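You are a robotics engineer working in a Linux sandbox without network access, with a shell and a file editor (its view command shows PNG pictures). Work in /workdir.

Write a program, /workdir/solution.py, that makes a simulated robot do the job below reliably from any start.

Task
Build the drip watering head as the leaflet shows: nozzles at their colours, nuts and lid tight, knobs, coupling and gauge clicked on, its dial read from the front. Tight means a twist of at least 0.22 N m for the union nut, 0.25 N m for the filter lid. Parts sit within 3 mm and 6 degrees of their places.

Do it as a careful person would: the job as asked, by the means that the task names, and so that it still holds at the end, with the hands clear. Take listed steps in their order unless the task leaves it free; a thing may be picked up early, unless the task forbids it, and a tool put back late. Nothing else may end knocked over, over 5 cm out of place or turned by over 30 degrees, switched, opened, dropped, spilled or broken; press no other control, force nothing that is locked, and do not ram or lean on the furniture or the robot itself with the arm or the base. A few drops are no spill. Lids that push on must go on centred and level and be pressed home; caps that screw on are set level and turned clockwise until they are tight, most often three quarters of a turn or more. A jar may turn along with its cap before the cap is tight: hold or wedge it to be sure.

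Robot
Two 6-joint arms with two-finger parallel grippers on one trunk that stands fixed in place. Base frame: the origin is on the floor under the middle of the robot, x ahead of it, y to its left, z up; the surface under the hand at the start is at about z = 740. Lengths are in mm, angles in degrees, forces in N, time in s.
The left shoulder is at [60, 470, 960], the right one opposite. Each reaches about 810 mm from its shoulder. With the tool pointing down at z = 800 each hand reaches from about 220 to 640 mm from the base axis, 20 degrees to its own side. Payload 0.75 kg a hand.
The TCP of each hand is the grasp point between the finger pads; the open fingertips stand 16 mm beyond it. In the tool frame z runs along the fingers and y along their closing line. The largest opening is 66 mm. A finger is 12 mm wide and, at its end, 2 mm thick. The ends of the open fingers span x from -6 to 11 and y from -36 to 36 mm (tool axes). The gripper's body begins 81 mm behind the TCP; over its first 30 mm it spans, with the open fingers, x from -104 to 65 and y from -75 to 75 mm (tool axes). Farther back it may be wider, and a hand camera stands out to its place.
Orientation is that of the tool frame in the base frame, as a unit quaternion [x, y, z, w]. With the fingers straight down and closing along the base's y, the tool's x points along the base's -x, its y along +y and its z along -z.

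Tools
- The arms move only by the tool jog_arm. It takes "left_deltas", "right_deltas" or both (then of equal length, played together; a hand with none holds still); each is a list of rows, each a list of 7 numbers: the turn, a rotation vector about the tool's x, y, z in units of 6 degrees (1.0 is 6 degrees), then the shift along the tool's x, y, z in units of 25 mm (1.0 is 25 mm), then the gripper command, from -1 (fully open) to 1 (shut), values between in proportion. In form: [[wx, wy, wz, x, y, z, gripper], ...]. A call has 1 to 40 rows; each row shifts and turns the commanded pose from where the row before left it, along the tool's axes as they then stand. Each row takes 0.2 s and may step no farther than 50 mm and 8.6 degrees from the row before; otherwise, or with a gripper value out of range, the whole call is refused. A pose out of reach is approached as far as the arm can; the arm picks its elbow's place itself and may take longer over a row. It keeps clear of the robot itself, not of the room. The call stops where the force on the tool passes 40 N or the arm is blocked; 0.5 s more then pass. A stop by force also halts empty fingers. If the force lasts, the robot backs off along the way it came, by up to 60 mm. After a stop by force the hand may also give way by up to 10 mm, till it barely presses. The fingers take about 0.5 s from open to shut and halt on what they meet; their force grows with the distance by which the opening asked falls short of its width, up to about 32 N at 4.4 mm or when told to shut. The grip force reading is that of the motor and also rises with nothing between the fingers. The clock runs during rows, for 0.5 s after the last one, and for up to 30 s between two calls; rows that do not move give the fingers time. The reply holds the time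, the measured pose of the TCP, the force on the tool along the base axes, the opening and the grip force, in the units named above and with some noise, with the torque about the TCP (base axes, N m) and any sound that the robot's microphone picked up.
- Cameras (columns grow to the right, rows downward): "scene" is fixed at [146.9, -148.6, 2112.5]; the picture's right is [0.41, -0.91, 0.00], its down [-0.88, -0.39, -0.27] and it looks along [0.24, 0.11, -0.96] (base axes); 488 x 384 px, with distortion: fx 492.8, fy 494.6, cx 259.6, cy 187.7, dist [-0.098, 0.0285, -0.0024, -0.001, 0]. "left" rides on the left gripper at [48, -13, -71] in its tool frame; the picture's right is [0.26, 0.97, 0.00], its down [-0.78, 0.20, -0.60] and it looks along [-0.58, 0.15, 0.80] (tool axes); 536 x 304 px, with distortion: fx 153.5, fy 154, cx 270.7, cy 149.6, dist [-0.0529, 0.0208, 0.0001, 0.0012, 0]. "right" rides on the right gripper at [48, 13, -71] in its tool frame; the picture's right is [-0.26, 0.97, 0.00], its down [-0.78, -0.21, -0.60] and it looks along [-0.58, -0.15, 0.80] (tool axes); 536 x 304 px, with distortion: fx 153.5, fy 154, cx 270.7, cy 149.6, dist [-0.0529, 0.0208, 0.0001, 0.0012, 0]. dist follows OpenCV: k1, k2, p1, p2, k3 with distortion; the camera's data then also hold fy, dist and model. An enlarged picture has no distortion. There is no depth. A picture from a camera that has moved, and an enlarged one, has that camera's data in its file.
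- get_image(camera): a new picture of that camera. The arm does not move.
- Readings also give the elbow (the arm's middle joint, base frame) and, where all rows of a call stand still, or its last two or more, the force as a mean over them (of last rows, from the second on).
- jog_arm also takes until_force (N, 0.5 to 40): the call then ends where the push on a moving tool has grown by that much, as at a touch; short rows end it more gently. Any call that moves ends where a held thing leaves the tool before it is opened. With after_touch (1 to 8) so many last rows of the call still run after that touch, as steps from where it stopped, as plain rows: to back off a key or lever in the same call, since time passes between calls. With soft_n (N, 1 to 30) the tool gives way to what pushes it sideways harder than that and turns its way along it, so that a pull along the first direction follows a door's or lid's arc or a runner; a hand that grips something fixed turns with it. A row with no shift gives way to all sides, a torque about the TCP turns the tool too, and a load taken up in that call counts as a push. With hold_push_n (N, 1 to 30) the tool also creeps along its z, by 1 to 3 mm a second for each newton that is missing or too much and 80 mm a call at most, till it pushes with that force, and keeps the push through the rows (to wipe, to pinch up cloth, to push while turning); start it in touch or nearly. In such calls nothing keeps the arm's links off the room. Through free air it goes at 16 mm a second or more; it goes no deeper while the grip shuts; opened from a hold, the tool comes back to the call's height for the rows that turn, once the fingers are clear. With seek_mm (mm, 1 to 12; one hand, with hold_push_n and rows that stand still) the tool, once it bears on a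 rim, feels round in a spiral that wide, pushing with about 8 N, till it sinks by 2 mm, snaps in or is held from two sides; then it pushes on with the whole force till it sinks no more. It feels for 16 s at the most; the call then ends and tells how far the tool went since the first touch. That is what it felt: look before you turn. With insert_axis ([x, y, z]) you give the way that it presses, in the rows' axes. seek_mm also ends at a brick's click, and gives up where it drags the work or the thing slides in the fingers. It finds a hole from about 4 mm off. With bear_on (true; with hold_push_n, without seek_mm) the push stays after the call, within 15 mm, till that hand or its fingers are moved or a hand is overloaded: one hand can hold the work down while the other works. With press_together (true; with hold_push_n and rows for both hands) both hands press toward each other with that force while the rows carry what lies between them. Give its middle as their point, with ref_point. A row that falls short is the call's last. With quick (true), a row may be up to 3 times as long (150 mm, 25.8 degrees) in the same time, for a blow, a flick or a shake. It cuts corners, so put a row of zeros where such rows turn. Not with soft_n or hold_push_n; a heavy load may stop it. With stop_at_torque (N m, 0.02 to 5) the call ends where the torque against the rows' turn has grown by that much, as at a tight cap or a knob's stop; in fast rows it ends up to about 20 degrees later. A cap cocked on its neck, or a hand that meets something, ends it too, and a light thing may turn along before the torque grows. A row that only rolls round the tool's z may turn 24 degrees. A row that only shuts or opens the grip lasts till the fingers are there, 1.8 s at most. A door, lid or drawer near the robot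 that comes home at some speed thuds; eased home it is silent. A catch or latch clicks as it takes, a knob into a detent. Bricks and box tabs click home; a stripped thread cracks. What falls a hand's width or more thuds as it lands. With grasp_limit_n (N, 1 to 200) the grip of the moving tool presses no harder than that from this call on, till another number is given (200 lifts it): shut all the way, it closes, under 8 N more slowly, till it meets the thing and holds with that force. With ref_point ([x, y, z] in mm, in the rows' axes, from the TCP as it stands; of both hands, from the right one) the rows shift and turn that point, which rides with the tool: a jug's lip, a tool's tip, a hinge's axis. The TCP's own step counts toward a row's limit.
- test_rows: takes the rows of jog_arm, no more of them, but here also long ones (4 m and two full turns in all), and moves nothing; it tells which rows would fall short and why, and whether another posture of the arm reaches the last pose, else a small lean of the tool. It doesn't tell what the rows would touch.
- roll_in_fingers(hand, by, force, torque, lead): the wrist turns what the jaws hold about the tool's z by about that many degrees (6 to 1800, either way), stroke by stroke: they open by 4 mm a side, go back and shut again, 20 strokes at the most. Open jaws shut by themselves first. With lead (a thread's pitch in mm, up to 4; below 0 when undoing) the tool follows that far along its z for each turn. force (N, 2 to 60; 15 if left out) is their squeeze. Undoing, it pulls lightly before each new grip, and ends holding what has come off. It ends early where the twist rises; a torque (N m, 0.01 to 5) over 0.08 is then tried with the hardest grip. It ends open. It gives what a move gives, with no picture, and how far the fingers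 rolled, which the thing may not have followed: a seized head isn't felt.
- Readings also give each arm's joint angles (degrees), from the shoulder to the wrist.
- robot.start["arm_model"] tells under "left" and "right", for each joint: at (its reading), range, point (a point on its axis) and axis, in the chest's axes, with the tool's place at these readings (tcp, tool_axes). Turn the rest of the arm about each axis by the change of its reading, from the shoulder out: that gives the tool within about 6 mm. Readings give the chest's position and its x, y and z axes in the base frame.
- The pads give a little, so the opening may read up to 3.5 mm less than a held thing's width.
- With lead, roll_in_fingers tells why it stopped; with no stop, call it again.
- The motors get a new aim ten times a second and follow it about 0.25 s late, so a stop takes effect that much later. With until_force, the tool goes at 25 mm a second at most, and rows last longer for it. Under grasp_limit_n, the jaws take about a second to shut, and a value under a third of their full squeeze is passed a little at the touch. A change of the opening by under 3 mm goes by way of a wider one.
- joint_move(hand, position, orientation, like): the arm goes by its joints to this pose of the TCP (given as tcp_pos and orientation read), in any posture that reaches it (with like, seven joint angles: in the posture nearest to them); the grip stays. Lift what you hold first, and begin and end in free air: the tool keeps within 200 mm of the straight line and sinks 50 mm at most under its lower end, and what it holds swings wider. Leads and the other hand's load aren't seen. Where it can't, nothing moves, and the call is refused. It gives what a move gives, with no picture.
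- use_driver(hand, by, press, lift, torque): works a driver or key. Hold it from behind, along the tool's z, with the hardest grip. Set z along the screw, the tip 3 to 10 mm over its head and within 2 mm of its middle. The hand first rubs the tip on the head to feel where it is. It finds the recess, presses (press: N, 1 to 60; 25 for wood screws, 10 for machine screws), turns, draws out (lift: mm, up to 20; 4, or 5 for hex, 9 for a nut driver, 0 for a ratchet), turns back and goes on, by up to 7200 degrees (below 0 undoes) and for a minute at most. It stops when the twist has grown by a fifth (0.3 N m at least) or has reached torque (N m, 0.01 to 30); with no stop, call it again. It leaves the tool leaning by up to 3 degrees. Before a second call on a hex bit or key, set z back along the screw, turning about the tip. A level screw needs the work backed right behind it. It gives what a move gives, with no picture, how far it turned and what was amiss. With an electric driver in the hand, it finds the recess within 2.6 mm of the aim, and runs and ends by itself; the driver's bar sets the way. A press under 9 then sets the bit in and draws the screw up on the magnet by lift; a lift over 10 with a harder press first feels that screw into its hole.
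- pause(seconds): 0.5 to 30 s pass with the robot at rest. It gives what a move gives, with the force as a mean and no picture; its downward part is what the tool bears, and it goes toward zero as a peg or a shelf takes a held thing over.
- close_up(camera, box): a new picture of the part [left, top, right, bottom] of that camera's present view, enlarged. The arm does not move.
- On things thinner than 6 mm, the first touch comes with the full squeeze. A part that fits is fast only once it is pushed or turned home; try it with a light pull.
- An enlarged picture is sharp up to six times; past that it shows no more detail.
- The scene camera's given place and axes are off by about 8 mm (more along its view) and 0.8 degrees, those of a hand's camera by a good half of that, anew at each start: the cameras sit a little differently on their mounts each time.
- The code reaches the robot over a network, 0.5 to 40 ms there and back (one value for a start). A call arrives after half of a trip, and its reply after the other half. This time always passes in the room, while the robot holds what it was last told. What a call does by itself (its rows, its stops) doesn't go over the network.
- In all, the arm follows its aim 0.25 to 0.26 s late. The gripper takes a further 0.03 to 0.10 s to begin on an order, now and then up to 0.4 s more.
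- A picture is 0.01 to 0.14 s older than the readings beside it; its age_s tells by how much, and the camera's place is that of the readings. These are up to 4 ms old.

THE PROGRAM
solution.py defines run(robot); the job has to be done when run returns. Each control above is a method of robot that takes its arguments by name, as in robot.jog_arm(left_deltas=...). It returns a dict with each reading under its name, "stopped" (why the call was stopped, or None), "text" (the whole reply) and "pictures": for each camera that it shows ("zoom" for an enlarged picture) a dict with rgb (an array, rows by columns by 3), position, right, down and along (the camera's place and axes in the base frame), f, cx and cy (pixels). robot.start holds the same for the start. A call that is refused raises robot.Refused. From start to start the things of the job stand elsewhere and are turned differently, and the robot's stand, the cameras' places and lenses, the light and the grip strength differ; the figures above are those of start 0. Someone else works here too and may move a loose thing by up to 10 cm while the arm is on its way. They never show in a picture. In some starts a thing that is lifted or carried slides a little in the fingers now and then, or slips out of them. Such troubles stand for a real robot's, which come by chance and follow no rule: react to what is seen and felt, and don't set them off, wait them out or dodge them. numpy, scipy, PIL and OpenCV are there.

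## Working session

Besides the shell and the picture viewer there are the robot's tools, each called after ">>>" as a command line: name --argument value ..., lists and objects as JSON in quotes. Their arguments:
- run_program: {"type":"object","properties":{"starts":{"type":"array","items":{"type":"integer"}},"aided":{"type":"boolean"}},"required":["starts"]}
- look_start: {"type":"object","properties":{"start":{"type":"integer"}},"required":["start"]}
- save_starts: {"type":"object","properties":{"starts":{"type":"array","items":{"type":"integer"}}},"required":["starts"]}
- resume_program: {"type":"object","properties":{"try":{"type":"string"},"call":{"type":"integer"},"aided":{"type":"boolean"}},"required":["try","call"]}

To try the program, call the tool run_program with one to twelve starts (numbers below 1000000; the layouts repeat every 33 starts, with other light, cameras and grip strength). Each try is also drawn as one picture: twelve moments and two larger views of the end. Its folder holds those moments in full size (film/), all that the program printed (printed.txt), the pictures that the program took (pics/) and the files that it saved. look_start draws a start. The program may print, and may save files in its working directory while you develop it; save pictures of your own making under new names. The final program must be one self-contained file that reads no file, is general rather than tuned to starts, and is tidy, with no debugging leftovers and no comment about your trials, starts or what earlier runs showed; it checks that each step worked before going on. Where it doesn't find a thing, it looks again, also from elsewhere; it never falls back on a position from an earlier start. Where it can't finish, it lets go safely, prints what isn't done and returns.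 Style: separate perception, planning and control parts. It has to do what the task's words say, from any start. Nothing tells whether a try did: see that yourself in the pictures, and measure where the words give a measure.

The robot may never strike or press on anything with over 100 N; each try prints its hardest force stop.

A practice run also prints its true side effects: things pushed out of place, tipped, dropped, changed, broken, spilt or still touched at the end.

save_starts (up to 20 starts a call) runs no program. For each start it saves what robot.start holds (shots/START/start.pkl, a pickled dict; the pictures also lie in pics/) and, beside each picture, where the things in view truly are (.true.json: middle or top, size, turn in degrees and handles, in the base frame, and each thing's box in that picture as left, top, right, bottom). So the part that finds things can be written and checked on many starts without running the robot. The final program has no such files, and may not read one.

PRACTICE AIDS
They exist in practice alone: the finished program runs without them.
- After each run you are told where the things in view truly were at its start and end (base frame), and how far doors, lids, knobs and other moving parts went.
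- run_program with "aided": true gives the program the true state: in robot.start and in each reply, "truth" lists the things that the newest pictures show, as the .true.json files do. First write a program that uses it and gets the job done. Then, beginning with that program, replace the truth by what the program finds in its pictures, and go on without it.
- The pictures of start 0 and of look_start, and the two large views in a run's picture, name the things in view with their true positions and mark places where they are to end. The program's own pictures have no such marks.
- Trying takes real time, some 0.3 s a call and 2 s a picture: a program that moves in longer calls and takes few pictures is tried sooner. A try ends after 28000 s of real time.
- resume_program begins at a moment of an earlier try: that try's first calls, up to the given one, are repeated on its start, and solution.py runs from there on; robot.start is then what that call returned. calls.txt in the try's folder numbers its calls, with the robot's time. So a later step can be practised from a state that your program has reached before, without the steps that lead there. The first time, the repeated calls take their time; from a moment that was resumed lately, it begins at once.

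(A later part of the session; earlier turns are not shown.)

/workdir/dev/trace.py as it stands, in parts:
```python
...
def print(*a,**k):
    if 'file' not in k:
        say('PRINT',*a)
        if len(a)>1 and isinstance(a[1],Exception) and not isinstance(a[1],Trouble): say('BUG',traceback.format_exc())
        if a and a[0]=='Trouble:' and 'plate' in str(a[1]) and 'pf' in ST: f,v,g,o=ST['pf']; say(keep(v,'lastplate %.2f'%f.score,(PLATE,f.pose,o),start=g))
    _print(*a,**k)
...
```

```bash
cd /workdir; for s in 345 356; do echo == $s; sed -n '/===== hose coupling/,/===== pressure/p' runs/044_start$s/log.txt | cut -c1-330; done; echo == 348;  sed -n '/===== hose coupling/,/===== pressure/p' runs/044_start348/log.txt | cut -c1-330
```

```text
== 345
 492.7 ===== hose coupling -78 call 305 real 568
 492.7  drag [ 4.4  48.37  0.  ] Mark(x=np.float64(325.60367001196926), y=np.float64(41.62730252902681), z=740.0, yaw=np.float64(-0.06624324703040069))
 499.2   plate 0.85 516 d [-0.7  1.4  0.6 -0.3  0.3 -0. ] fresh v76
 499.2   plate 0.86 497 d [-0.4 -1.2  1.2 -0.1  0.1  0.2]  v77
 508.6   sunk [-0.2 -1.1 -0.7 -0.  -0.3 -0.1]
 509.7   settle [ 0.1  0.7  1.1  0.3 -0.3  0.2]
 515.0   sunk [ 0.5  1.  -0.9  0.1 -0.2  0.1]
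 518.3    pull [(array([405., 115., 790.]), 27.4, [12.7, -17.7, -6.4]), (array([249.,  -6., 788.]), 25.8, [-9.4, -26.1, 6.8])]
 520.2    pull [(array([405., 135., 791.]), 27.4, [9.6, -12.9, -9.3]), (array([251.,  15., 785.]), 25.8, [-9.7, -28.8, 8.8])]
 521.8    pull [(array([407., 151., 791.]), 27.4, [9.2, -14.8, -8.7]), (array([253.,  33., 785.]), 25.8, [-10.6, -28.9, 1.4])]
 522.9    pull [(array([407., 152., 791.]), 27.3, [-2.6, -4.1, 8.0]), (array([251.,  36., 787.]), 25.8, [-6.6, -21.4, -14.5])]
 528.9  dragged Mark(x=np.float64(327.71319235151947), y=np.float64(90.61316913714883), z=740.0, yaw=np.float64(0.14332117664056201))
 536.4 find_plate 0.82 616 [328.  88. 740.] v78
 542.8   plate 0.85 641 d [-0.9 -0.7 -0.1 -0.  -0.1 -0. ]  v79
 542.8 gains left [0.93 1.   1.07] 1
 550.6   plate 0.88 677 d [ 0.3  0.1  0.  -0.1 -0.  -0. ]  v80
 550.6 gains right [0.99 1.   1.06] 1
 550.6  approach hose coupling [ 554. -209.  773.] right pitch 5 cost 1.0 to [295. -80. 740.]
 557.5   part hose coupling 0.87 at [ 553.6 -213.2  746.5] tilt 0 d [-0.7 -4.7 -0.4] v81
 559.4   part hose coupling 0.89 at [ 553.1 -213.4  746.8] tilt 0 d [-0.5 -0.2  0.3] v82
 564.5   settle [ 0.6  1.2  1.2 -0.1 -0.2 -0.2]
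 570.5   sunk [ 1.2  1.7  3.1  0.1 -0.2  0.2]
 571.9   closed 23.4 33.0
 575.1   held 0.84 179 change [-0.  -0.2 -0.2  0.1 -0.1 -0. ] gap 23.4 v83
 575.1  put_down
 580.1   held 0.85 176 change [ 0.  0. -0. -0. -0.  0.] gap 23.4 v84
 582.0   settle [-0.6 -0.8 -1.2 -0.1  0.3  0. ]
 592.4  approach hose coupling [295. -81. 765.] left pitch 15 cost 0.9 to [248. 152. 789.]
 601.0   part hose coupling 0.80 at [295.7 -80.8 740.1] tilt 0 d [ 1.  -0.1  1.4] v85
 602.8   part hose coupling 0.83 at [295.9 -80.8 739.8] tilt 0 d [ 0.2 -0.  -0.4] v86
 604.8   settle [-0.7 -0.5  1.2 -0.1 -0.5  0.6]
 608.5   sunk [-0.2  1.9 -3.7  0.4  0.2  0.1]
 609.4   closed 23.7 32.9
 612.6   held 0.80 153 change [-0.4 -0.   1.9  0.5  0.5 -0.1] gap 23.7 v87
 612.6  insert -78
 616.8   held 0.86 155 change [ 0.1  0.1 -0.1 -0.1 -0.   0. ] gap 23.7 v88
 616.8   plate 0.74 315 d [-1.6 -0.1  0.9  0.4  0.4 -0.2] fresh v89
 618.8   held 0.83 155 change [ 0.  0. -0.  0. -0. -0.] gap 23.7 v90
 618.8   plate 0.77 291 d [-1.4 -0.2 -0.2  0.3  1.1 -0.2]  v91
 628.2   lower True 62.6(-2.3,-0.3) 61.0(-1.7,-1.1) 60.5(-0.9,-1.1) 60.4(-0.9,-0.7)F3/9 60.3(-1.0,-0.5)F6/4 60.0(-1.2,-0.2)F9/2 58.5(-3.8,-0.3)F12/3 53.4(-7.4,-0.4)F12/11
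 632.6   plate 0.78 407 d [-0.4  0.5  0.6  0.2  0.2  0.1]  v92
 632.6   SEATED False True 0.67 130 [-2.3  2.2  9.5 -8.  -2.1]  v93
 634.7   plate 0.81 301 d [ 0.5 -0.   0.  -0.   0.3  0.1]  v94
 634.7   SEATED False True 0.57 133 [-1.6  4.3 11.9  0.7 -4.7]  v95
 637.5   plate 0.81 446 d [-0.6  0.2  0.1 -0.1  0.5  0.2]  v96
 637.5   SEATED False True 0.78 137 [ -0.   -0.2  10.5 -12.9  -7.7]  v97
 641.5   plate 0.79 419 d [ 0.   0.8  0.6  0.7 -0.1  0. ]  v98
 641.5   SEATED False True 0.51 116 [-5.1  1.5 -5.7 -0.3  6.2]  v99
 641.5 PRINT Trouble: the hose coupling is not seen in its place
 641.5 RECOVER call 400 
 641.5    left [254. 138. 891.] 32.6 v100
 648.4 find_plate 0.82 581 [328.  88. 740.] v101
 648.4 ===== hose coupling -78 call 407 real 789
 648.4  approach hose coupling [244. 157. 822.] left pitch 0 cost 0.5 to [249. 153. 789.]
 655.4   part hose coupling 0.87 at [247.  151.6 797.7] tilt 15 d [-0.3  0.4  0.7] v102
 657.4   part hose coupling 0.73 at [246.7 151.5 797.6] tilt 15 d [-0.3 -0.1 -0. ] v103
 665.3   sunk [0.9 0.9 0.4 0.3 0.1 0.5]
 666.2   closed 23.7 32.6
 669.4   held 0.83 150 change [-0.8 -0.7  1.3  1.7  1.   0. ] gap 23.7 v104
 669.4  insert -78
 671.6   held 0.85 162 change [-0.1  0.1  0.  -0.1 -0.   0. ] gap 23.7 v105
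 671.6   plate 0.75 210 d [-1.3 -1.2  0.   0.3  0.1 -0. ] fresh v106
 673.8   held 0.84 162 change [-0. -0.  0.  0. -0. -0.] gap 23.7 v107
 673.8   plate 0.88 243 d [-1.5  0.2  0.6  0.2  0.8 -0.3]  v108
 694.5    ! jog_arm  ['heard: snap']
 694.5   lower True 63.5(-2.1,0.7) 60.0(-1.4,0.2) 57.4(-0.6,0.1) 54.9(-0.4,-0.1) 53.4(0.5,-0.1) 52.3(0.7,-0.1) 51.1(0.7,-0.2) 50.8(0.8,-0.1) 50.7(0.6,-0.1)F3/4 50.4(0.5,-0.1)F6/4 50.3(0.5,-0.1)F9/7 48.8(-2.0,-0.6)F12/5 46.3(-1.0,-0.6)F12/15 46.1(-0.6,-0.6)F9/13 45.9(-0.1,-0.6)F12/15 42.7(-1.6,-0.6)F15/14
 699.0   plate 0.83 325 d [-0.8  0.1  0.8 -0.1 -0.  -0.1]  v109
 699.0   SEATED True True 0.90 107 [-0.1 -0.1  0.1 -2.2 -1.8]  v110
 699.0 ===== pressure gauge 78 call 450 real 885
== 356
 538.4 ===== hose coupling -78 call 340 real 631
 538.4  approach hose coupling [ 563. -253.  773.] right pitch 25 cost 7.3 to [495.   0. 740.]
 549.6   part hose coupling 0.86 at [ 564.7 -253.1  747. ] tilt 0 d [ 1.8 -0.7  0.9] v81
 551.5   part hose coupling 0.92 at [ 564.6 -253.3  748.1] tilt 0 d [-0.1 -0.2  1. ] v82
 557.3   sunk [-0.7  0.9 -2.  -0.1  0.1  0.1]
 558.2   closed 23.5 32.7
 561.3   held 0.83 159 change [-0.5 -0.6  0.8  0.7  0.2 -0.3] gap 23.5 v83
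 561.3  put_down
 566.1   held 0.86 163 change [-0. -0. -0.  0. -0. -0.] gap 23.5 v84
 568.0   settle [-1.6  1.4 -0.8  0.2  0.1  0.1]
 577.2  approach hose coupling [497.   1. 766.] left pitch 20 cost 4.7 to [374. 113. 789.]
 586.2   part hose coupling 0.82 at [496.9   1.5 738.8] tilt 1 d [-0.4 -0.  -1. ] v85
 588.0   part hose coupling 0.85 at [496.3   1.1 739.1] tilt 0 d [-0.6 -0.4  0.3] v86
 597.3   sunk [ 0.4 -2.1  2.2 -0.5 -0.3 -0.1]
 598.2   closed 23.5 33.6
 601.3   held 0.86 170 change [-0.3  0.3 -0.4 -0.2 -0.2  0.1] gap 23.5 v87
 601.3  insert -78
 605.6   held 0.86 170 change [ 0.  0.  0. -0. -0.  0.] gap 23.5 v88
 605.6   plate 0.75 317 d [-1.1  1.4 -0.1  0.   0.6 -0.1] fresh v89
 607.7   held 0.88 175 change [-0. -0.  0.  0.  0. -0.] gap 23.5 v90
 607.7   plate 0.79 310 d [-1.3 -0.3  0.4 -0.2  0.4 -0.1]  v91
 617.4   lower True 68.1(0.7,-0.5) 65.8(0.7,-0.4) 63.5(1.0,-0.3) 62.9(0.9,-0.6) 62.5(-0.5,-0.1)F3/1 62.4(-0.6,-0.7)F6/2 61.7(-1.9,-0.6)F9/2 54.1(-5.7,-0.4)F12/10
 621.7   plate 0.77 376 d [-0.5 -0.3 -0.3 -0.1  0.   0.1]  v92
 621.7   SEATED False True 0.83 138 [-0.9 -0.1  9.8 -9.4 -5.4]  v93
 624.2   plate 0.80 355 d [-1.   0.6 -0.1  0.3  0.9 -0.1]  v94
 624.2   SEATED False True 0.51 136 [-2.   3.3 10.   2.9 -1.4]  v95
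 626.9   plate 0.86 248 d [-0.6  0.3 -1.  -0.1 -0.8  0.2]  v96
 626.9   SEATED False True 0.76 139 [ 0.2 -0.9  9.8 -9.5 -4.9]  v97
 630.9   plate 0.78 354 d [-0.3  0.2 -0.4  0.4  0.4  0.2]  v98
 630.9   SEATED False True 0.82 135 [-0.6 -0.3  8.5 -9.7 -5.7]  v99
 630.9 PRINT Trouble: the hose coupling is not seen in its place
 630.9 RECOVER call 406 
 630.9    left [381. 112. 889.] 32.6 v100
 637.6 find_plate 0.85 561 [317.  30. 740.] v101
 637.6 ===== hose coupling -78 call 413 real 777
 637.6  approach hose coupling [370. 118. 821.] left pitch 0 cost 0.3 to [376. 113. 789.]
 644.8   part hose coupling 0.77 at [372.8 113.2 795.9] tilt 11 d [-0.  -0.2  0.8] v102
 646.8   part hose coupling 0.75 at [373.2 112.8 794.9] tilt 11 d [ 0.4 -0.4 -1. ] v103
 653.7   sunk [-0.4  0.9 -2.2  0.1  0.  -0.2]
 655.2   closed 23.8 32.3
 658.3   held 0.74 143 change [-2.1  0.2  0.  -0.4 -4.5 -0. ] gap 23.5 v104
 658.3  insert -78
 660.8   held 0.71 154 change [-0.1  0.1  0.1 -0.1 -0.1 -0. ] gap 23.5 v105
 660.8   plate 0.84 268 d [-3.   1.   0.1 -0.1  0.4 -0.2] fresh v106
 662.9   held 0.75 151 change [-0.6 -0.3  0.9  0.7 -0.1  0.1] gap 23.5 v107
 662.9   plate 0.81 228 d [-0.6 -0.3  1.6 -0.   1.  -0.1]  v108
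 669.5   settle [-0.9  2.   1.2  0.6  0.7  0.1]
 679.8    ! jog_arm  ['heard: snap']
 679.8   lower True 62.1(-1.4,-0.9) 58.7(-1.3,-0.8) 58.1(-0.9,-1.1) 58.1(-0.9,-1.1)F3/2 57.4(0.4,-1.0)F6/5 56.9(0.3,-1.0)F9/6 56.4(0.1,-1.1)F12/5 49.2(-2.1,-0.8)F15/12 48.7(-1.1,-0.9)F12/11 48.3(-0.3,-1.1)F15/15 45.1(-0.2,-0.9)F18/11
 684.1   plate 0.84 275 d [-0.4 -0.1  0.2  0.2  0.4 -0.2]  v109
 684.1   SEATED True True 0.83 116 [-1.3  0.8  2.9  0.6  0.2]  v110
 684.1 ===== pressure gauge 78 call 454 real 864
== 348
 590.2 ===== hose coupling -78 call 353 real 660
 590.2  approach hose coupling [ 532. -261.  776.] right pitch 15 cost 0.9 to [259.  98. 789.]
 599.8   part hose coupling 0.85 at [ 539.8 -262.2  751. ] tilt 0 d [ 7.3 -1.2  1.7] v86
 601.9   part hose coupling 0.89 at [ 540.4 -262.   751.9] tilt 1 d [0.6 0.2 1. ] v87
 607.5   sunk [ 0.1  0.6 -3.1 -0.   0.2 -0.2]
 608.5   closed 28.1 28.7
 609.5 PRINT Trouble: the fingers closed to 28 mm on the hose coupling
 609.5 RECOVER call 364 
 609.5    right [ 541. -262.  790.] 28.1 v88
 623.1 find_plate 0.84 624 [333.  31. 739.] v89
 623.1 ===== hose coupling -78 call 373 real 706
 623.1  approach hose coupling [ 540. -262.  778.] right pitch 15 cost 1.0 to [258. 100. 789.]
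 634.5   part hose coupling 0.82 at [ 539.4 -261.8  750.7] tilt 1 d [-1.   0.2 -1.3] v90
 636.3   part hose coupling 0.87 at [ 540.1 -261.9  751.9] tilt 1 d [ 0.7 -0.2  1.2] v91
 646.0   sunk [ 0.3  0.8 -0.8  0.1 -0.3  0.1]
 647.0   closed 23.7 28.9
 650.1   held 0.80 159 change [-1.3 -0.3 -0.4  0.3 -0.2 -0.1] gap 23.7 v92
 650.1  insert -78
 657.0   held 0.78 162 change [-0.   0.1  0.1 -0.1  0.   0. ] gap 23.7 v93
 657.0   plate 0.69 401 d [ 2.4 -3.3 -2.6 -0.4 -0.3 -0.1] fresh v94
 659.1   held 0.78 162 change [-0.   0.   0.1 -0.1  0.1  0. ] gap 23.7 v95
 659.1   plate 0.73 325 d [ 0.1 -0.8 -0.4 -0.2 -0.2  0.2]  v96
 665.8   settle [-1.2 -1.1 -1.   0.2 -0.3 -0.3]
 683.4    ! jog_arm  ['heard: snap']
 683.4   lower True 64.9(-0.3,-0.1) 63.9(0.8,-0.3) 63.8(0.7,-0.4) 62.5(-0.3,-0.5)F3/1 62.2(-0.6,-0.7)F3/7 55.3(-2.5,-0.8)F6/11 54.8(-2.1,-0.4)F3/4 52.2(-2.0,-0.7)F6/4 50.1(-0.5,-0.6)F3/19 50.0(-0.4,-0.6)F3/6 49.9(-0.2,-0.7)F6/10 49.0(-0.2,-1.0)F9/17 49.0(-0.2,-1.0)F9/18 48.7(-0.5,-1.2)F12/7 46.2(-0.5,-1.4)F15/15 45.5(-0.7,-1.1)F
 688.6   plate 0.74 384 d [ 0.9  0.  -2.5 -0.  -0.2  0.1]  v97
 688.6   SEATED True True 0.85 127 [-1.3 -0.   2.4  2.7 -0.4]  v98
 688.6 ===== pressure gauge 78 call 425 real 809
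```

```bash
cd /workdir; for s in 338 357; do echo == $s; grep -B10 -A16 'PRINT Trouble: stopped' runs/044_start$s/log.txt | cut -c1-220; done
```

```text
== 338
 268.1   sunk [-0.1  1.8 -2.7  0.3  0.3  0.1]
 269.0   settle [ 0.3 -0.8  0.6  0.1  0.  -0. ]
 272.7   sunk [ 0.6  1.   0.3 -0.  -0.2 -0. ]
 275.9    pull [(array([479.,  18., 787.]), 25.9, [18.9, -20.9, -14.4]), (array([ 492., -139.,  791.]), 25.9, [21.4, 15.9, -6.6])]
 277.6    pull [(array([458.,  18., 788.]), 25.9, [19.9, -23.2, -16.0]), (array([ 470., -141.,  792.]), 25.9, [15.0, 12.3, -2.8])]
 279.2    pull [(array([440.,  19., 789.]), 25.9, [18.5, -21.0, -13.6]), (array([ 453., -141.,  793.]), 25.9, [17.5, 13.7, -7.6])]
 280.7    pull [(array([423.,  19., 789.]), 25.9, [17.1, -17.0, -9.8]), (array([ 437., -142.,  793.]), 25.9, [18.4, 13.9, -8.4])]
 282.3    pull [(array([406.,  19., 790.]), 25.9, [15.7, -13.8, -8.3]), (array([ 420., -143.,  793.]), 25.9, [18.0, 13.7, -7.4])]
 283.8    pull [(array([391.,  19., 790.]), 25.9, [17.8, -15.4, -8.1]), (array([ 404., -144.,  793.]), 25.9, [15.8, 9.9, -6.0])]
 285.9    ! jog_arm stopped in row 6 (left hand): the held thing left the tool; the commanded pose is now the measured one []
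 290.9 PRINT Trouble: stopped in row 6 (left hand): the held thing left the tool; the commanded pose is now the measured one
 290.9 RECOVER call 159 
 290.9    left [340.   6. 863.] 41.0 v67
 290.9    right [ 387. -145.  868.] 40.7 v68
 306.8 find_plate 0.86 689 [449. -62. 741.] v69
 306.8 ===== filter screen 0 call 170 real 318
 306.8  drag [-138.82    0.      0.  ] Mark(x=np.float64(448.81606968203675), y=np.float64(-62.472034691994125), z=740.0, yaw=np.float64(-87.75614549087716))
 316.1   plate 0.77 512 d [-1.  -0.3 -0.9 -0.4 -0.5  0.2] fresh v70
 316.1   plate 0.79 515 d [ 0.  -1.2 -0.3  0.4  0.2 -0.1]  v71
 324.4   sunk [ 1.6 -0.1  1.  -0.2 -0.3  0.2]
 328.5   sunk [-2.3 -0.5 -1.3 -0.1  0.3  0.3]
 331.8    pull [(array([496.,  22., 790.]), 31.7, [17.3, -15.9, -11.7]), (array([ 503., -143.,  788.]), 27.4, [21.1, 11.2, -14.6])]
 333.3    pull [(array([478.,  22., 791.]), 31.7, [19.9, -20.0, -11.4]), (array([ 483., -143.,  789.]), 27.4, [16.8, 10.0, -14.6])]
 334.8    pull [(array([461.,  23., 791.]), 31.7, [19.0, -18.7, -12.4]), (array([ 466., -143.,  790.]), 27.4, [18.4, 10.8, -10.9])]
 336.4    pull [(array([444.,  24., 792.]), 31.7, [18.7, -15.8, -11.0]), (array([ 450., -143.,  791.]), 27.4, [17.2, 10.6, -9.9])]
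 337.9    pull [(array([429.,  23., 792.]), 31.7, [15.6, -13.7, -11.2]), (array([ 435., -144.,  792.]), 27.4, [16.9, 9.7, -7.4])]
 339.8    pull [(array([410.,  25., 793.]), 31.3, [18.6, -14.2, -8.0]), (array([ 417., -145.,  792.]), 27.4, [16.3, 7.4, -5.3])]
 341.4    pull [(array([396.,  24., 793.]), 31.3, [16.4, -8.5, -6.3]), (array([ 401., -147.,  792.]), 27.4, [18.9, 7.5, -1.8])]
 343.7    ! jog_arm stopped in row 6 (left hand): the held thing left the tool; the commanded pose is now the measured one []
 348.9 PRINT Trouble: stopped in row 6 (left hand): the held thing left the tool; the commanded pose is now the measured one
 348.9 RECOVER call 193 
 348.9    left [371.  34. 862.] 46.8 v72
 348.9    right [ 387. -148.  866.] 42.5 v73
 365.2 find_plate 0.85 683 [325. -62. 740.] v74
 365.2 ===== filter screen 0 call 204 real 378
 371.4 find_parts [] v75
 373.3 find_parts [] v76
 375.5 find_parts ['seal 0.78 [448 230 758]', 'seal 0.75 [448 161 756]'] v77
 378.7 find_parts ['gasket 0.63 [ 451 -368  759]'] v78
 381.8 find_parts ['gasket 0.83 [ 451 -368  758]', 'lid 0.98 [ 535 -274  763]', 'coupling 0.68 [ 541 -370  773]'] v79
 384.2 find_parts ['nut 0.91 [581 228 758]', 'nut 0.97 [562 142 758]', 'knob 0.90 [653 305 754]', 'nozzle 0.78 [510 156 774]'] v80
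 391.6 find_parts [] v81
 394.4 find_parts ['nut 1.00 [578 229 759]', 'nut 1.00 [560 142 758]', 'nozzle 0.69 [511 229 768]', 'seal 1.00 [448 158 754]', 'seal 1.00 [448 229 753]', 'seal 0.93 [447 301 751]', 'nozzle 0.91 [513 301 766]', 'nozzle 0.
 400.1 find_parts ['gasket 1.00 [ 451 -370  755]'] v83
 405.9 find_parts ['nut 0.98 [580 303 760]', 'nut 1.00 [580 228 762]', 'nut 1.00 [562 143 761]', 'knob 0.97 [651 301 756]', 'knob 0.97 [651 230 756]', 'knob 1.00 [651 160 756]'] v84
 409.9 find_parts ['seal 0.96 [442 299 759]', 'seal 0.88 [444 158 757]', 'nozzle 0.67 [513 298 766]'] v85
== 357
 483.5  put_down
 488.1   held 0.74 166 change [ 0.1 -0.1 -0.1  0.2 -0.  -0. ] gap 23.5 v77
 499.2  approach hose coupling [ 296. -159.  767.] left pitch 30 cost 5.7 to [382. 113. 789.]
 507.6   part hose coupling 0.81 at [ 296.8 -161.3  737.8] tilt 0 d [ 0.6 -2.6 -2.7] v78
 509.6   part hose coupling 0.84 at [ 297.2 -161.1  738.7] tilt 0 d [0.4 0.1 0.9] v79
 518.7   sunk [ 1.   0.  -1.7 -0.  -0.   0.2]
 520.1   closed 23.5 33.0
 523.2   held 0.88 176 change [ 1.4  0.3 -0.1 -0.2  0.1  0.1] gap 23.5 v80
 523.2  insert -78
 527.0    ! jog_arm stopped in row 16 (left hand): the held thing left the tool; the commanded pose is now the measured one ['heard: thud']
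 527.0 PRINT Trouble: stopped in row 16 (left hand): the held thing left the tool; the commanded pose is now the measured one
 527.0 RECOVER call 329 
 533.6 find_plate 0.85 618 [313.  38. 740.] v81
 533.6 ===== hose coupling -78 call 335 real 600
 540.6   fallen? hose coupling [[358, -75, 773], [364, -88, 737]] v82
 552.5   FALLEN 0.65 291 [356. -71. 782.] tilt 1 v83
 552.5  approach hose coupling [356. -71. 782.] left pitch 15 cost 3.0 to [382. 114. 789.]
 564.1   part hose coupling 0.84 at [355.8 -70.5 754.9] tilt 1 d [ 0.3  0.6 -0.2] v84
 566.1   part hose coupling 0.84 at [356.1 -70.1 755. ] tilt 0 d [0.4 0.5 0.1] v85
 570.7   sunk [-0.1  1.6 -0.9  0.1  0.1  0.2]
 571.6   closed 23.5 32.9
 574.7   held 0.89 158 change [ 0.1  0.5  0.2 -0.2  0.1  0. ] gap 23.5 v86
 574.7  insert -78
 579.2   held 0.82 159 change [ 0.  -0.2 -0.1  0.  -0.  -0. ] gap 23.5 v87
 579.2   plate 0.78 492 d [-0.8  2.1  0.5 -0.   0.3 -0.1] fresh v88
 581.3   held 0.81 160 change [ 0.  -0.1 -0.   0.1  0.  -0. ] gap 23.5 v89
 581.3   plate 0.83 339 d [-1.1  0.2  1.5 -0.1  0.6 -0. ]  v90
```

```bash
cd /workdir; sed -n 65,110p runs/044_start348/log.txt | cut -c1-200; for r in 038 043 044; do for d in runs/${r}_start*; do python3 - $d <<'E'
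import re,sys,numpy as np
L=[l for l in open(sys.argv[1]+'/log.txt') if '   pull' in l]
F=[[np.linalg.norm(eval(x)) for x in re.findall(r', (\[[^\[\]]*\])\)',l)] for l in L]
if F: print(sys.argv[1][5:],np.round(np.max(F,0)),end='; ')
E
done; echo; done
```

```text
 232.4  drag [-103.39  -13.38    0.  ] Mark(x=np.float64(536.7864080458558), y=np.float64(56.76275615803704), z=740.0, yaw=np.float64(-1.5571315506727057))
 241.1   plate 0.81 425 d [ 0.4  0.4  0.2 -0.1 -0.2 -0.1] fresh v43
 241.1   plate 0.70 871 d [ 0.2 -0.6  0.3 -0.1  0.2  0.1]  v44
 244.1   settle [ 0.2 -0.8 -2.  -0.7 -0.2  0.1]
 248.2   sunk [ 0.1  0.5 -0.1  0.2  0.1 -0. ]
 253.2   sunk [ 0.3 -0.3  0.2  0.   0.  -0.1]
 256.4    pull [(array([452., 124., 788.]), 31.2, [17.3, -13.9, -12.1]), (array([521., -10., 789.]), 26.0, [24.7, 18.0, -12.5])]
 258.1    pull [(array([433., 123., 789.]), 31.5, [19.5, -15.9, -14.0]), (array([502., -12., 789.]), 25.7, [16.5, 12.2, -11.9])]
 259.7    pull [(array([414., 121., 789.]), 31.5, [17.5, -14.3, -11.3]), (array([483., -14., 790.]), 25.7, [18.4, 13.1, -10.5])]
 261.2    pull [(array([397., 119., 789.]), 31.7, [16.5, -12.1, -11.6]), (array([466., -16., 790.]), 25.7, [19.6, 14.4, -10.1])]
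 262.8    pull [(array([381., 116., 789.]), 31.5, [15.3, -10.7, -8.7]), (array([450., -20., 790.]), 25.7, [18.7, 13.3, -9.7])]
 264.3    pull [(array([365., 115., 789.]), 31.5, [18.4, -11.2, -9.8]), (array([434., -22., 791.]), 25.7, [16.1, 10.3, -9.4])]
 265.4    pull [(array([365., 115., 789.]), 31.5, [13.9, -2.6, 2.1]), (array([434., -22., 791.]), 25.7, [-5.4, -7.7, 2.0])]
 271.2  dragged Mark(x=np.float64(438.0496232226856), y=np.float64(45.02605187960889), z=740.0, yaw=np.float64(-1.6145365573541044))
 278.9 find_plate 0.86 690 [437.  45. 740.] v45
 285.2   plate 0.88 748 d [ 0.8  0.8 -0.3  0.1  0.1  0.1]  v46
 285.2 gains left [0.99 1.   1.01] 1
 293.2   plate 0.84 705 d [-0.3 -0.5 -1.3 -0.  -0.3  0. ]  v47
 293.2 gains right [0.96 1.   1.06] 1
 293.2  drag [-108.08  -14.53    0.  ] Mark(x=np.float64(438.08449089892815), y=np.float64(44.52574144256346), z=740.0, yaw=np.float64(-3.092077594354638))
 298.7   plate 0.87 710 d [0.1 0.1 0.6 0.  0.3 0.1] fresh v48
 298.7   plate 0.84 497 d [ 0.1 -2.3 -0.2 -0.2  0.  -0.1]  v49
 300.7   settle [ 0.2  0.8  1.2 -0.2  0.   0.1]
 305.9   sunk [ 0.7  1.3 -0.2  0.2 -0.2 -0.3]
 313.1   sunk [ 0.4  0.1  2.  -0.2  0.1 -0. ]
 316.2    pull [(array([511., 108., 790.]), 27.8, [19.2, -16.0, -8.2]), (array([354., -11., 792.]), 26.3, [17.6, 22.6, -15.3])]
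 317.9    pull [(array([492., 107., 790.]), 27.8, [12.8, -9.4, -14.7]), (array([338., -15., 792.]), 26.0, [16.7, 17.6, -11.2])]
 319.6    pull [(array([475., 105., 791.]), 27.8, [15.0, -10.1, -7.1]), (array([322., -18., 792.]), 26.0, [18.1, 17.2, -11.0])]
 321.4    pull [(array([461., 102., 791.]), 27.8, [12.9, -7.7, -4.7]), (array([307., -21., 792.]), 26.0, [18.4, 16.3, -10.0])]
 323.1    pull [(array([444.,  98., 792.]), 27.8, [13.2, -7.5, -4.8]), (array([289., -23., 792.]), 26.3, [16.7, 11.1, -8.8])]
 324.8    pull [(array([430.,  96., 792.]), 27.8, [15.8, -9.5, -4.0]), (array([272., -23., 792.]), 26.3, [17.8, 11.7, -7.1])]
 326.3    pull [(array([415.,  94., 791.]), 27.8, [14.2, -7.3, 0.2]), (array([256., -23., 792.]), 26.3, [19.1, 11.8, -7.4])]
 327.4    pull [(array([414.,  93., 791.]), 27.8, [9.1, 0.0, 9.7]), (array([256., -24., 792.]), 26.3, [20.6, 14.0, -9.7])]
 332.8  dragged Mark(x=np.float64(335.0014410923979), y=np.float64(29.591846432118444), z=740.0, yaw=np.float64(-2.9032754346523846))
 340.3 find_plate 0.85 697 [334.  31. 739.] v50
 346.3   plate 0.89 745 d [ 0.8  0.6 -0.7  0.2 -0.1  0.2]  v51
 346.3 gains left [0.99 1.   1.01] 1
 353.9   plate 0.80 715 d [ 0.5 -0.6 -0.3 -0.  -0.5 -0.1]  v52
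 353.9 gains right [0.96 1.   1.06] 1
 353.9  approach filter screen [ 618. -113.  771.] right pitch 30 cost 3.8 to [337.  97. 786.]
 357.9   part filter screen 0.86 at [ 620.5 -112.7  748.7] tilt 1 d [2.6 0.5 1.2] v53
 359.7   part filter screen 0.86 at [ 620.7 -113.3  748.7] tilt 1 d [ 0.2 -0.7 -0. ] v54
 364.9   sunk [ 0.3 -0.6 -1.8 -0.  -0.2 -0.1]
 366.7   closed 26.8 17.1
 369.9   held 0.85 354 change [-0.8  0.1 -0.8  0.  -0.1 -0. ] gap 26.8 v55
 369.9  insert 0
038_start265 [25. 34.]; 038_start266 [29. 31.]; 038_start267 [34. 32.]; 038_start268 [30. 30.]; 038_start269 [29. 30.]; 038_start271 [26. 35.]; 038_start273 [31. 32.]; 038_start274 [29. 36.]; 038_start280 [32. 30.]; 038_start281 [28. 35.]; 038_start283 [34. 23.]; 
043_start302 [30. 30.]; 043_start309 [30. 18.]; 043_start310 [27. 33.]; 043_start311 [30. 33.]; 043_start319 [35. 26.]; 043_start320 [30. 32.]; 043_start321 [31. 33.]; 043_start322 [23. 28.]; 043_start325 [27. 31.]; 043_start326 [28. 31.]; 043_start327 [29. 33.]; 043_start328 [28. 30.]; 
044_start330 [31. 31.]; 044_start336 [29. 35.]; 044_start338 [34. 28.]; 044_start340 [32. 33.]; 044_start343 [31. 35.]; 044_start345 [26. 35.]; 044_start348 [29. 33.]; 044_start350 [29. 30.]; 044_start351 [32. 36.]; 044_start356 [30. 31.]; 044_start357 [27. 31.]; 044_start362 [30. 29.]; 
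```

View /workdir/runs/044_start357/film.png

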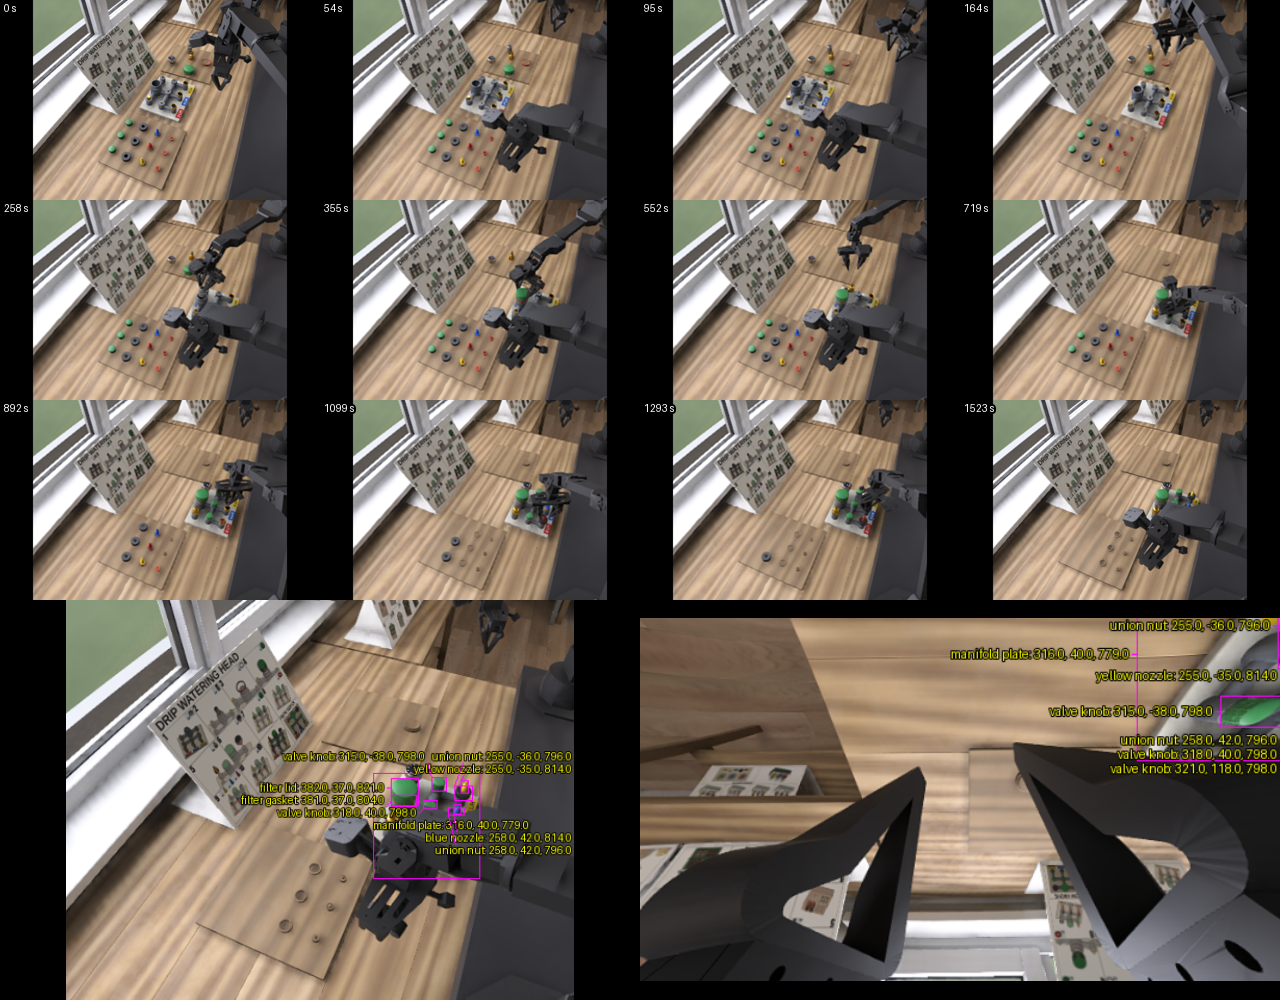

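```bash
cd /workdir && ls && wc -l src/* && cat build.sh
```

```text
__pycache__
build.sh
dev
old
pics
runs
shots
solution.py
src
src_029
src_032
src_033
src_034
src_035
src_037
src_038
src_040
src_042
start0
   179 src/10_geometry.py
   277 src/20_models.py
   187 src/30_vision.py
   268 src/35_finding.py
    85 src/37_fallen.py
   107 src/40_calibration.py
   415 src/50_planning.py
   296 src/60_control.py
   237 src/70_lookout.py
   325 src/80_skills.py
   170 src/90_job.py
  2546 total
#!/bin/bash
# ./build.sh -> clean solution; ./build.sh dev [files] -> traced one
cd /workdir; cat src/*.py dev/dbg.py > dev/L.py
if [ "$1" = dev ]; then shift; cat src/*.py dev/dbg.py dev/trace.py "$@" > solution.py; else cat src/*.py > solution.py; fi
python3 -m py_compile solution.py && wc -l solution.py; python3 -m pyflakes solution.py 2>/dev/null | head
```

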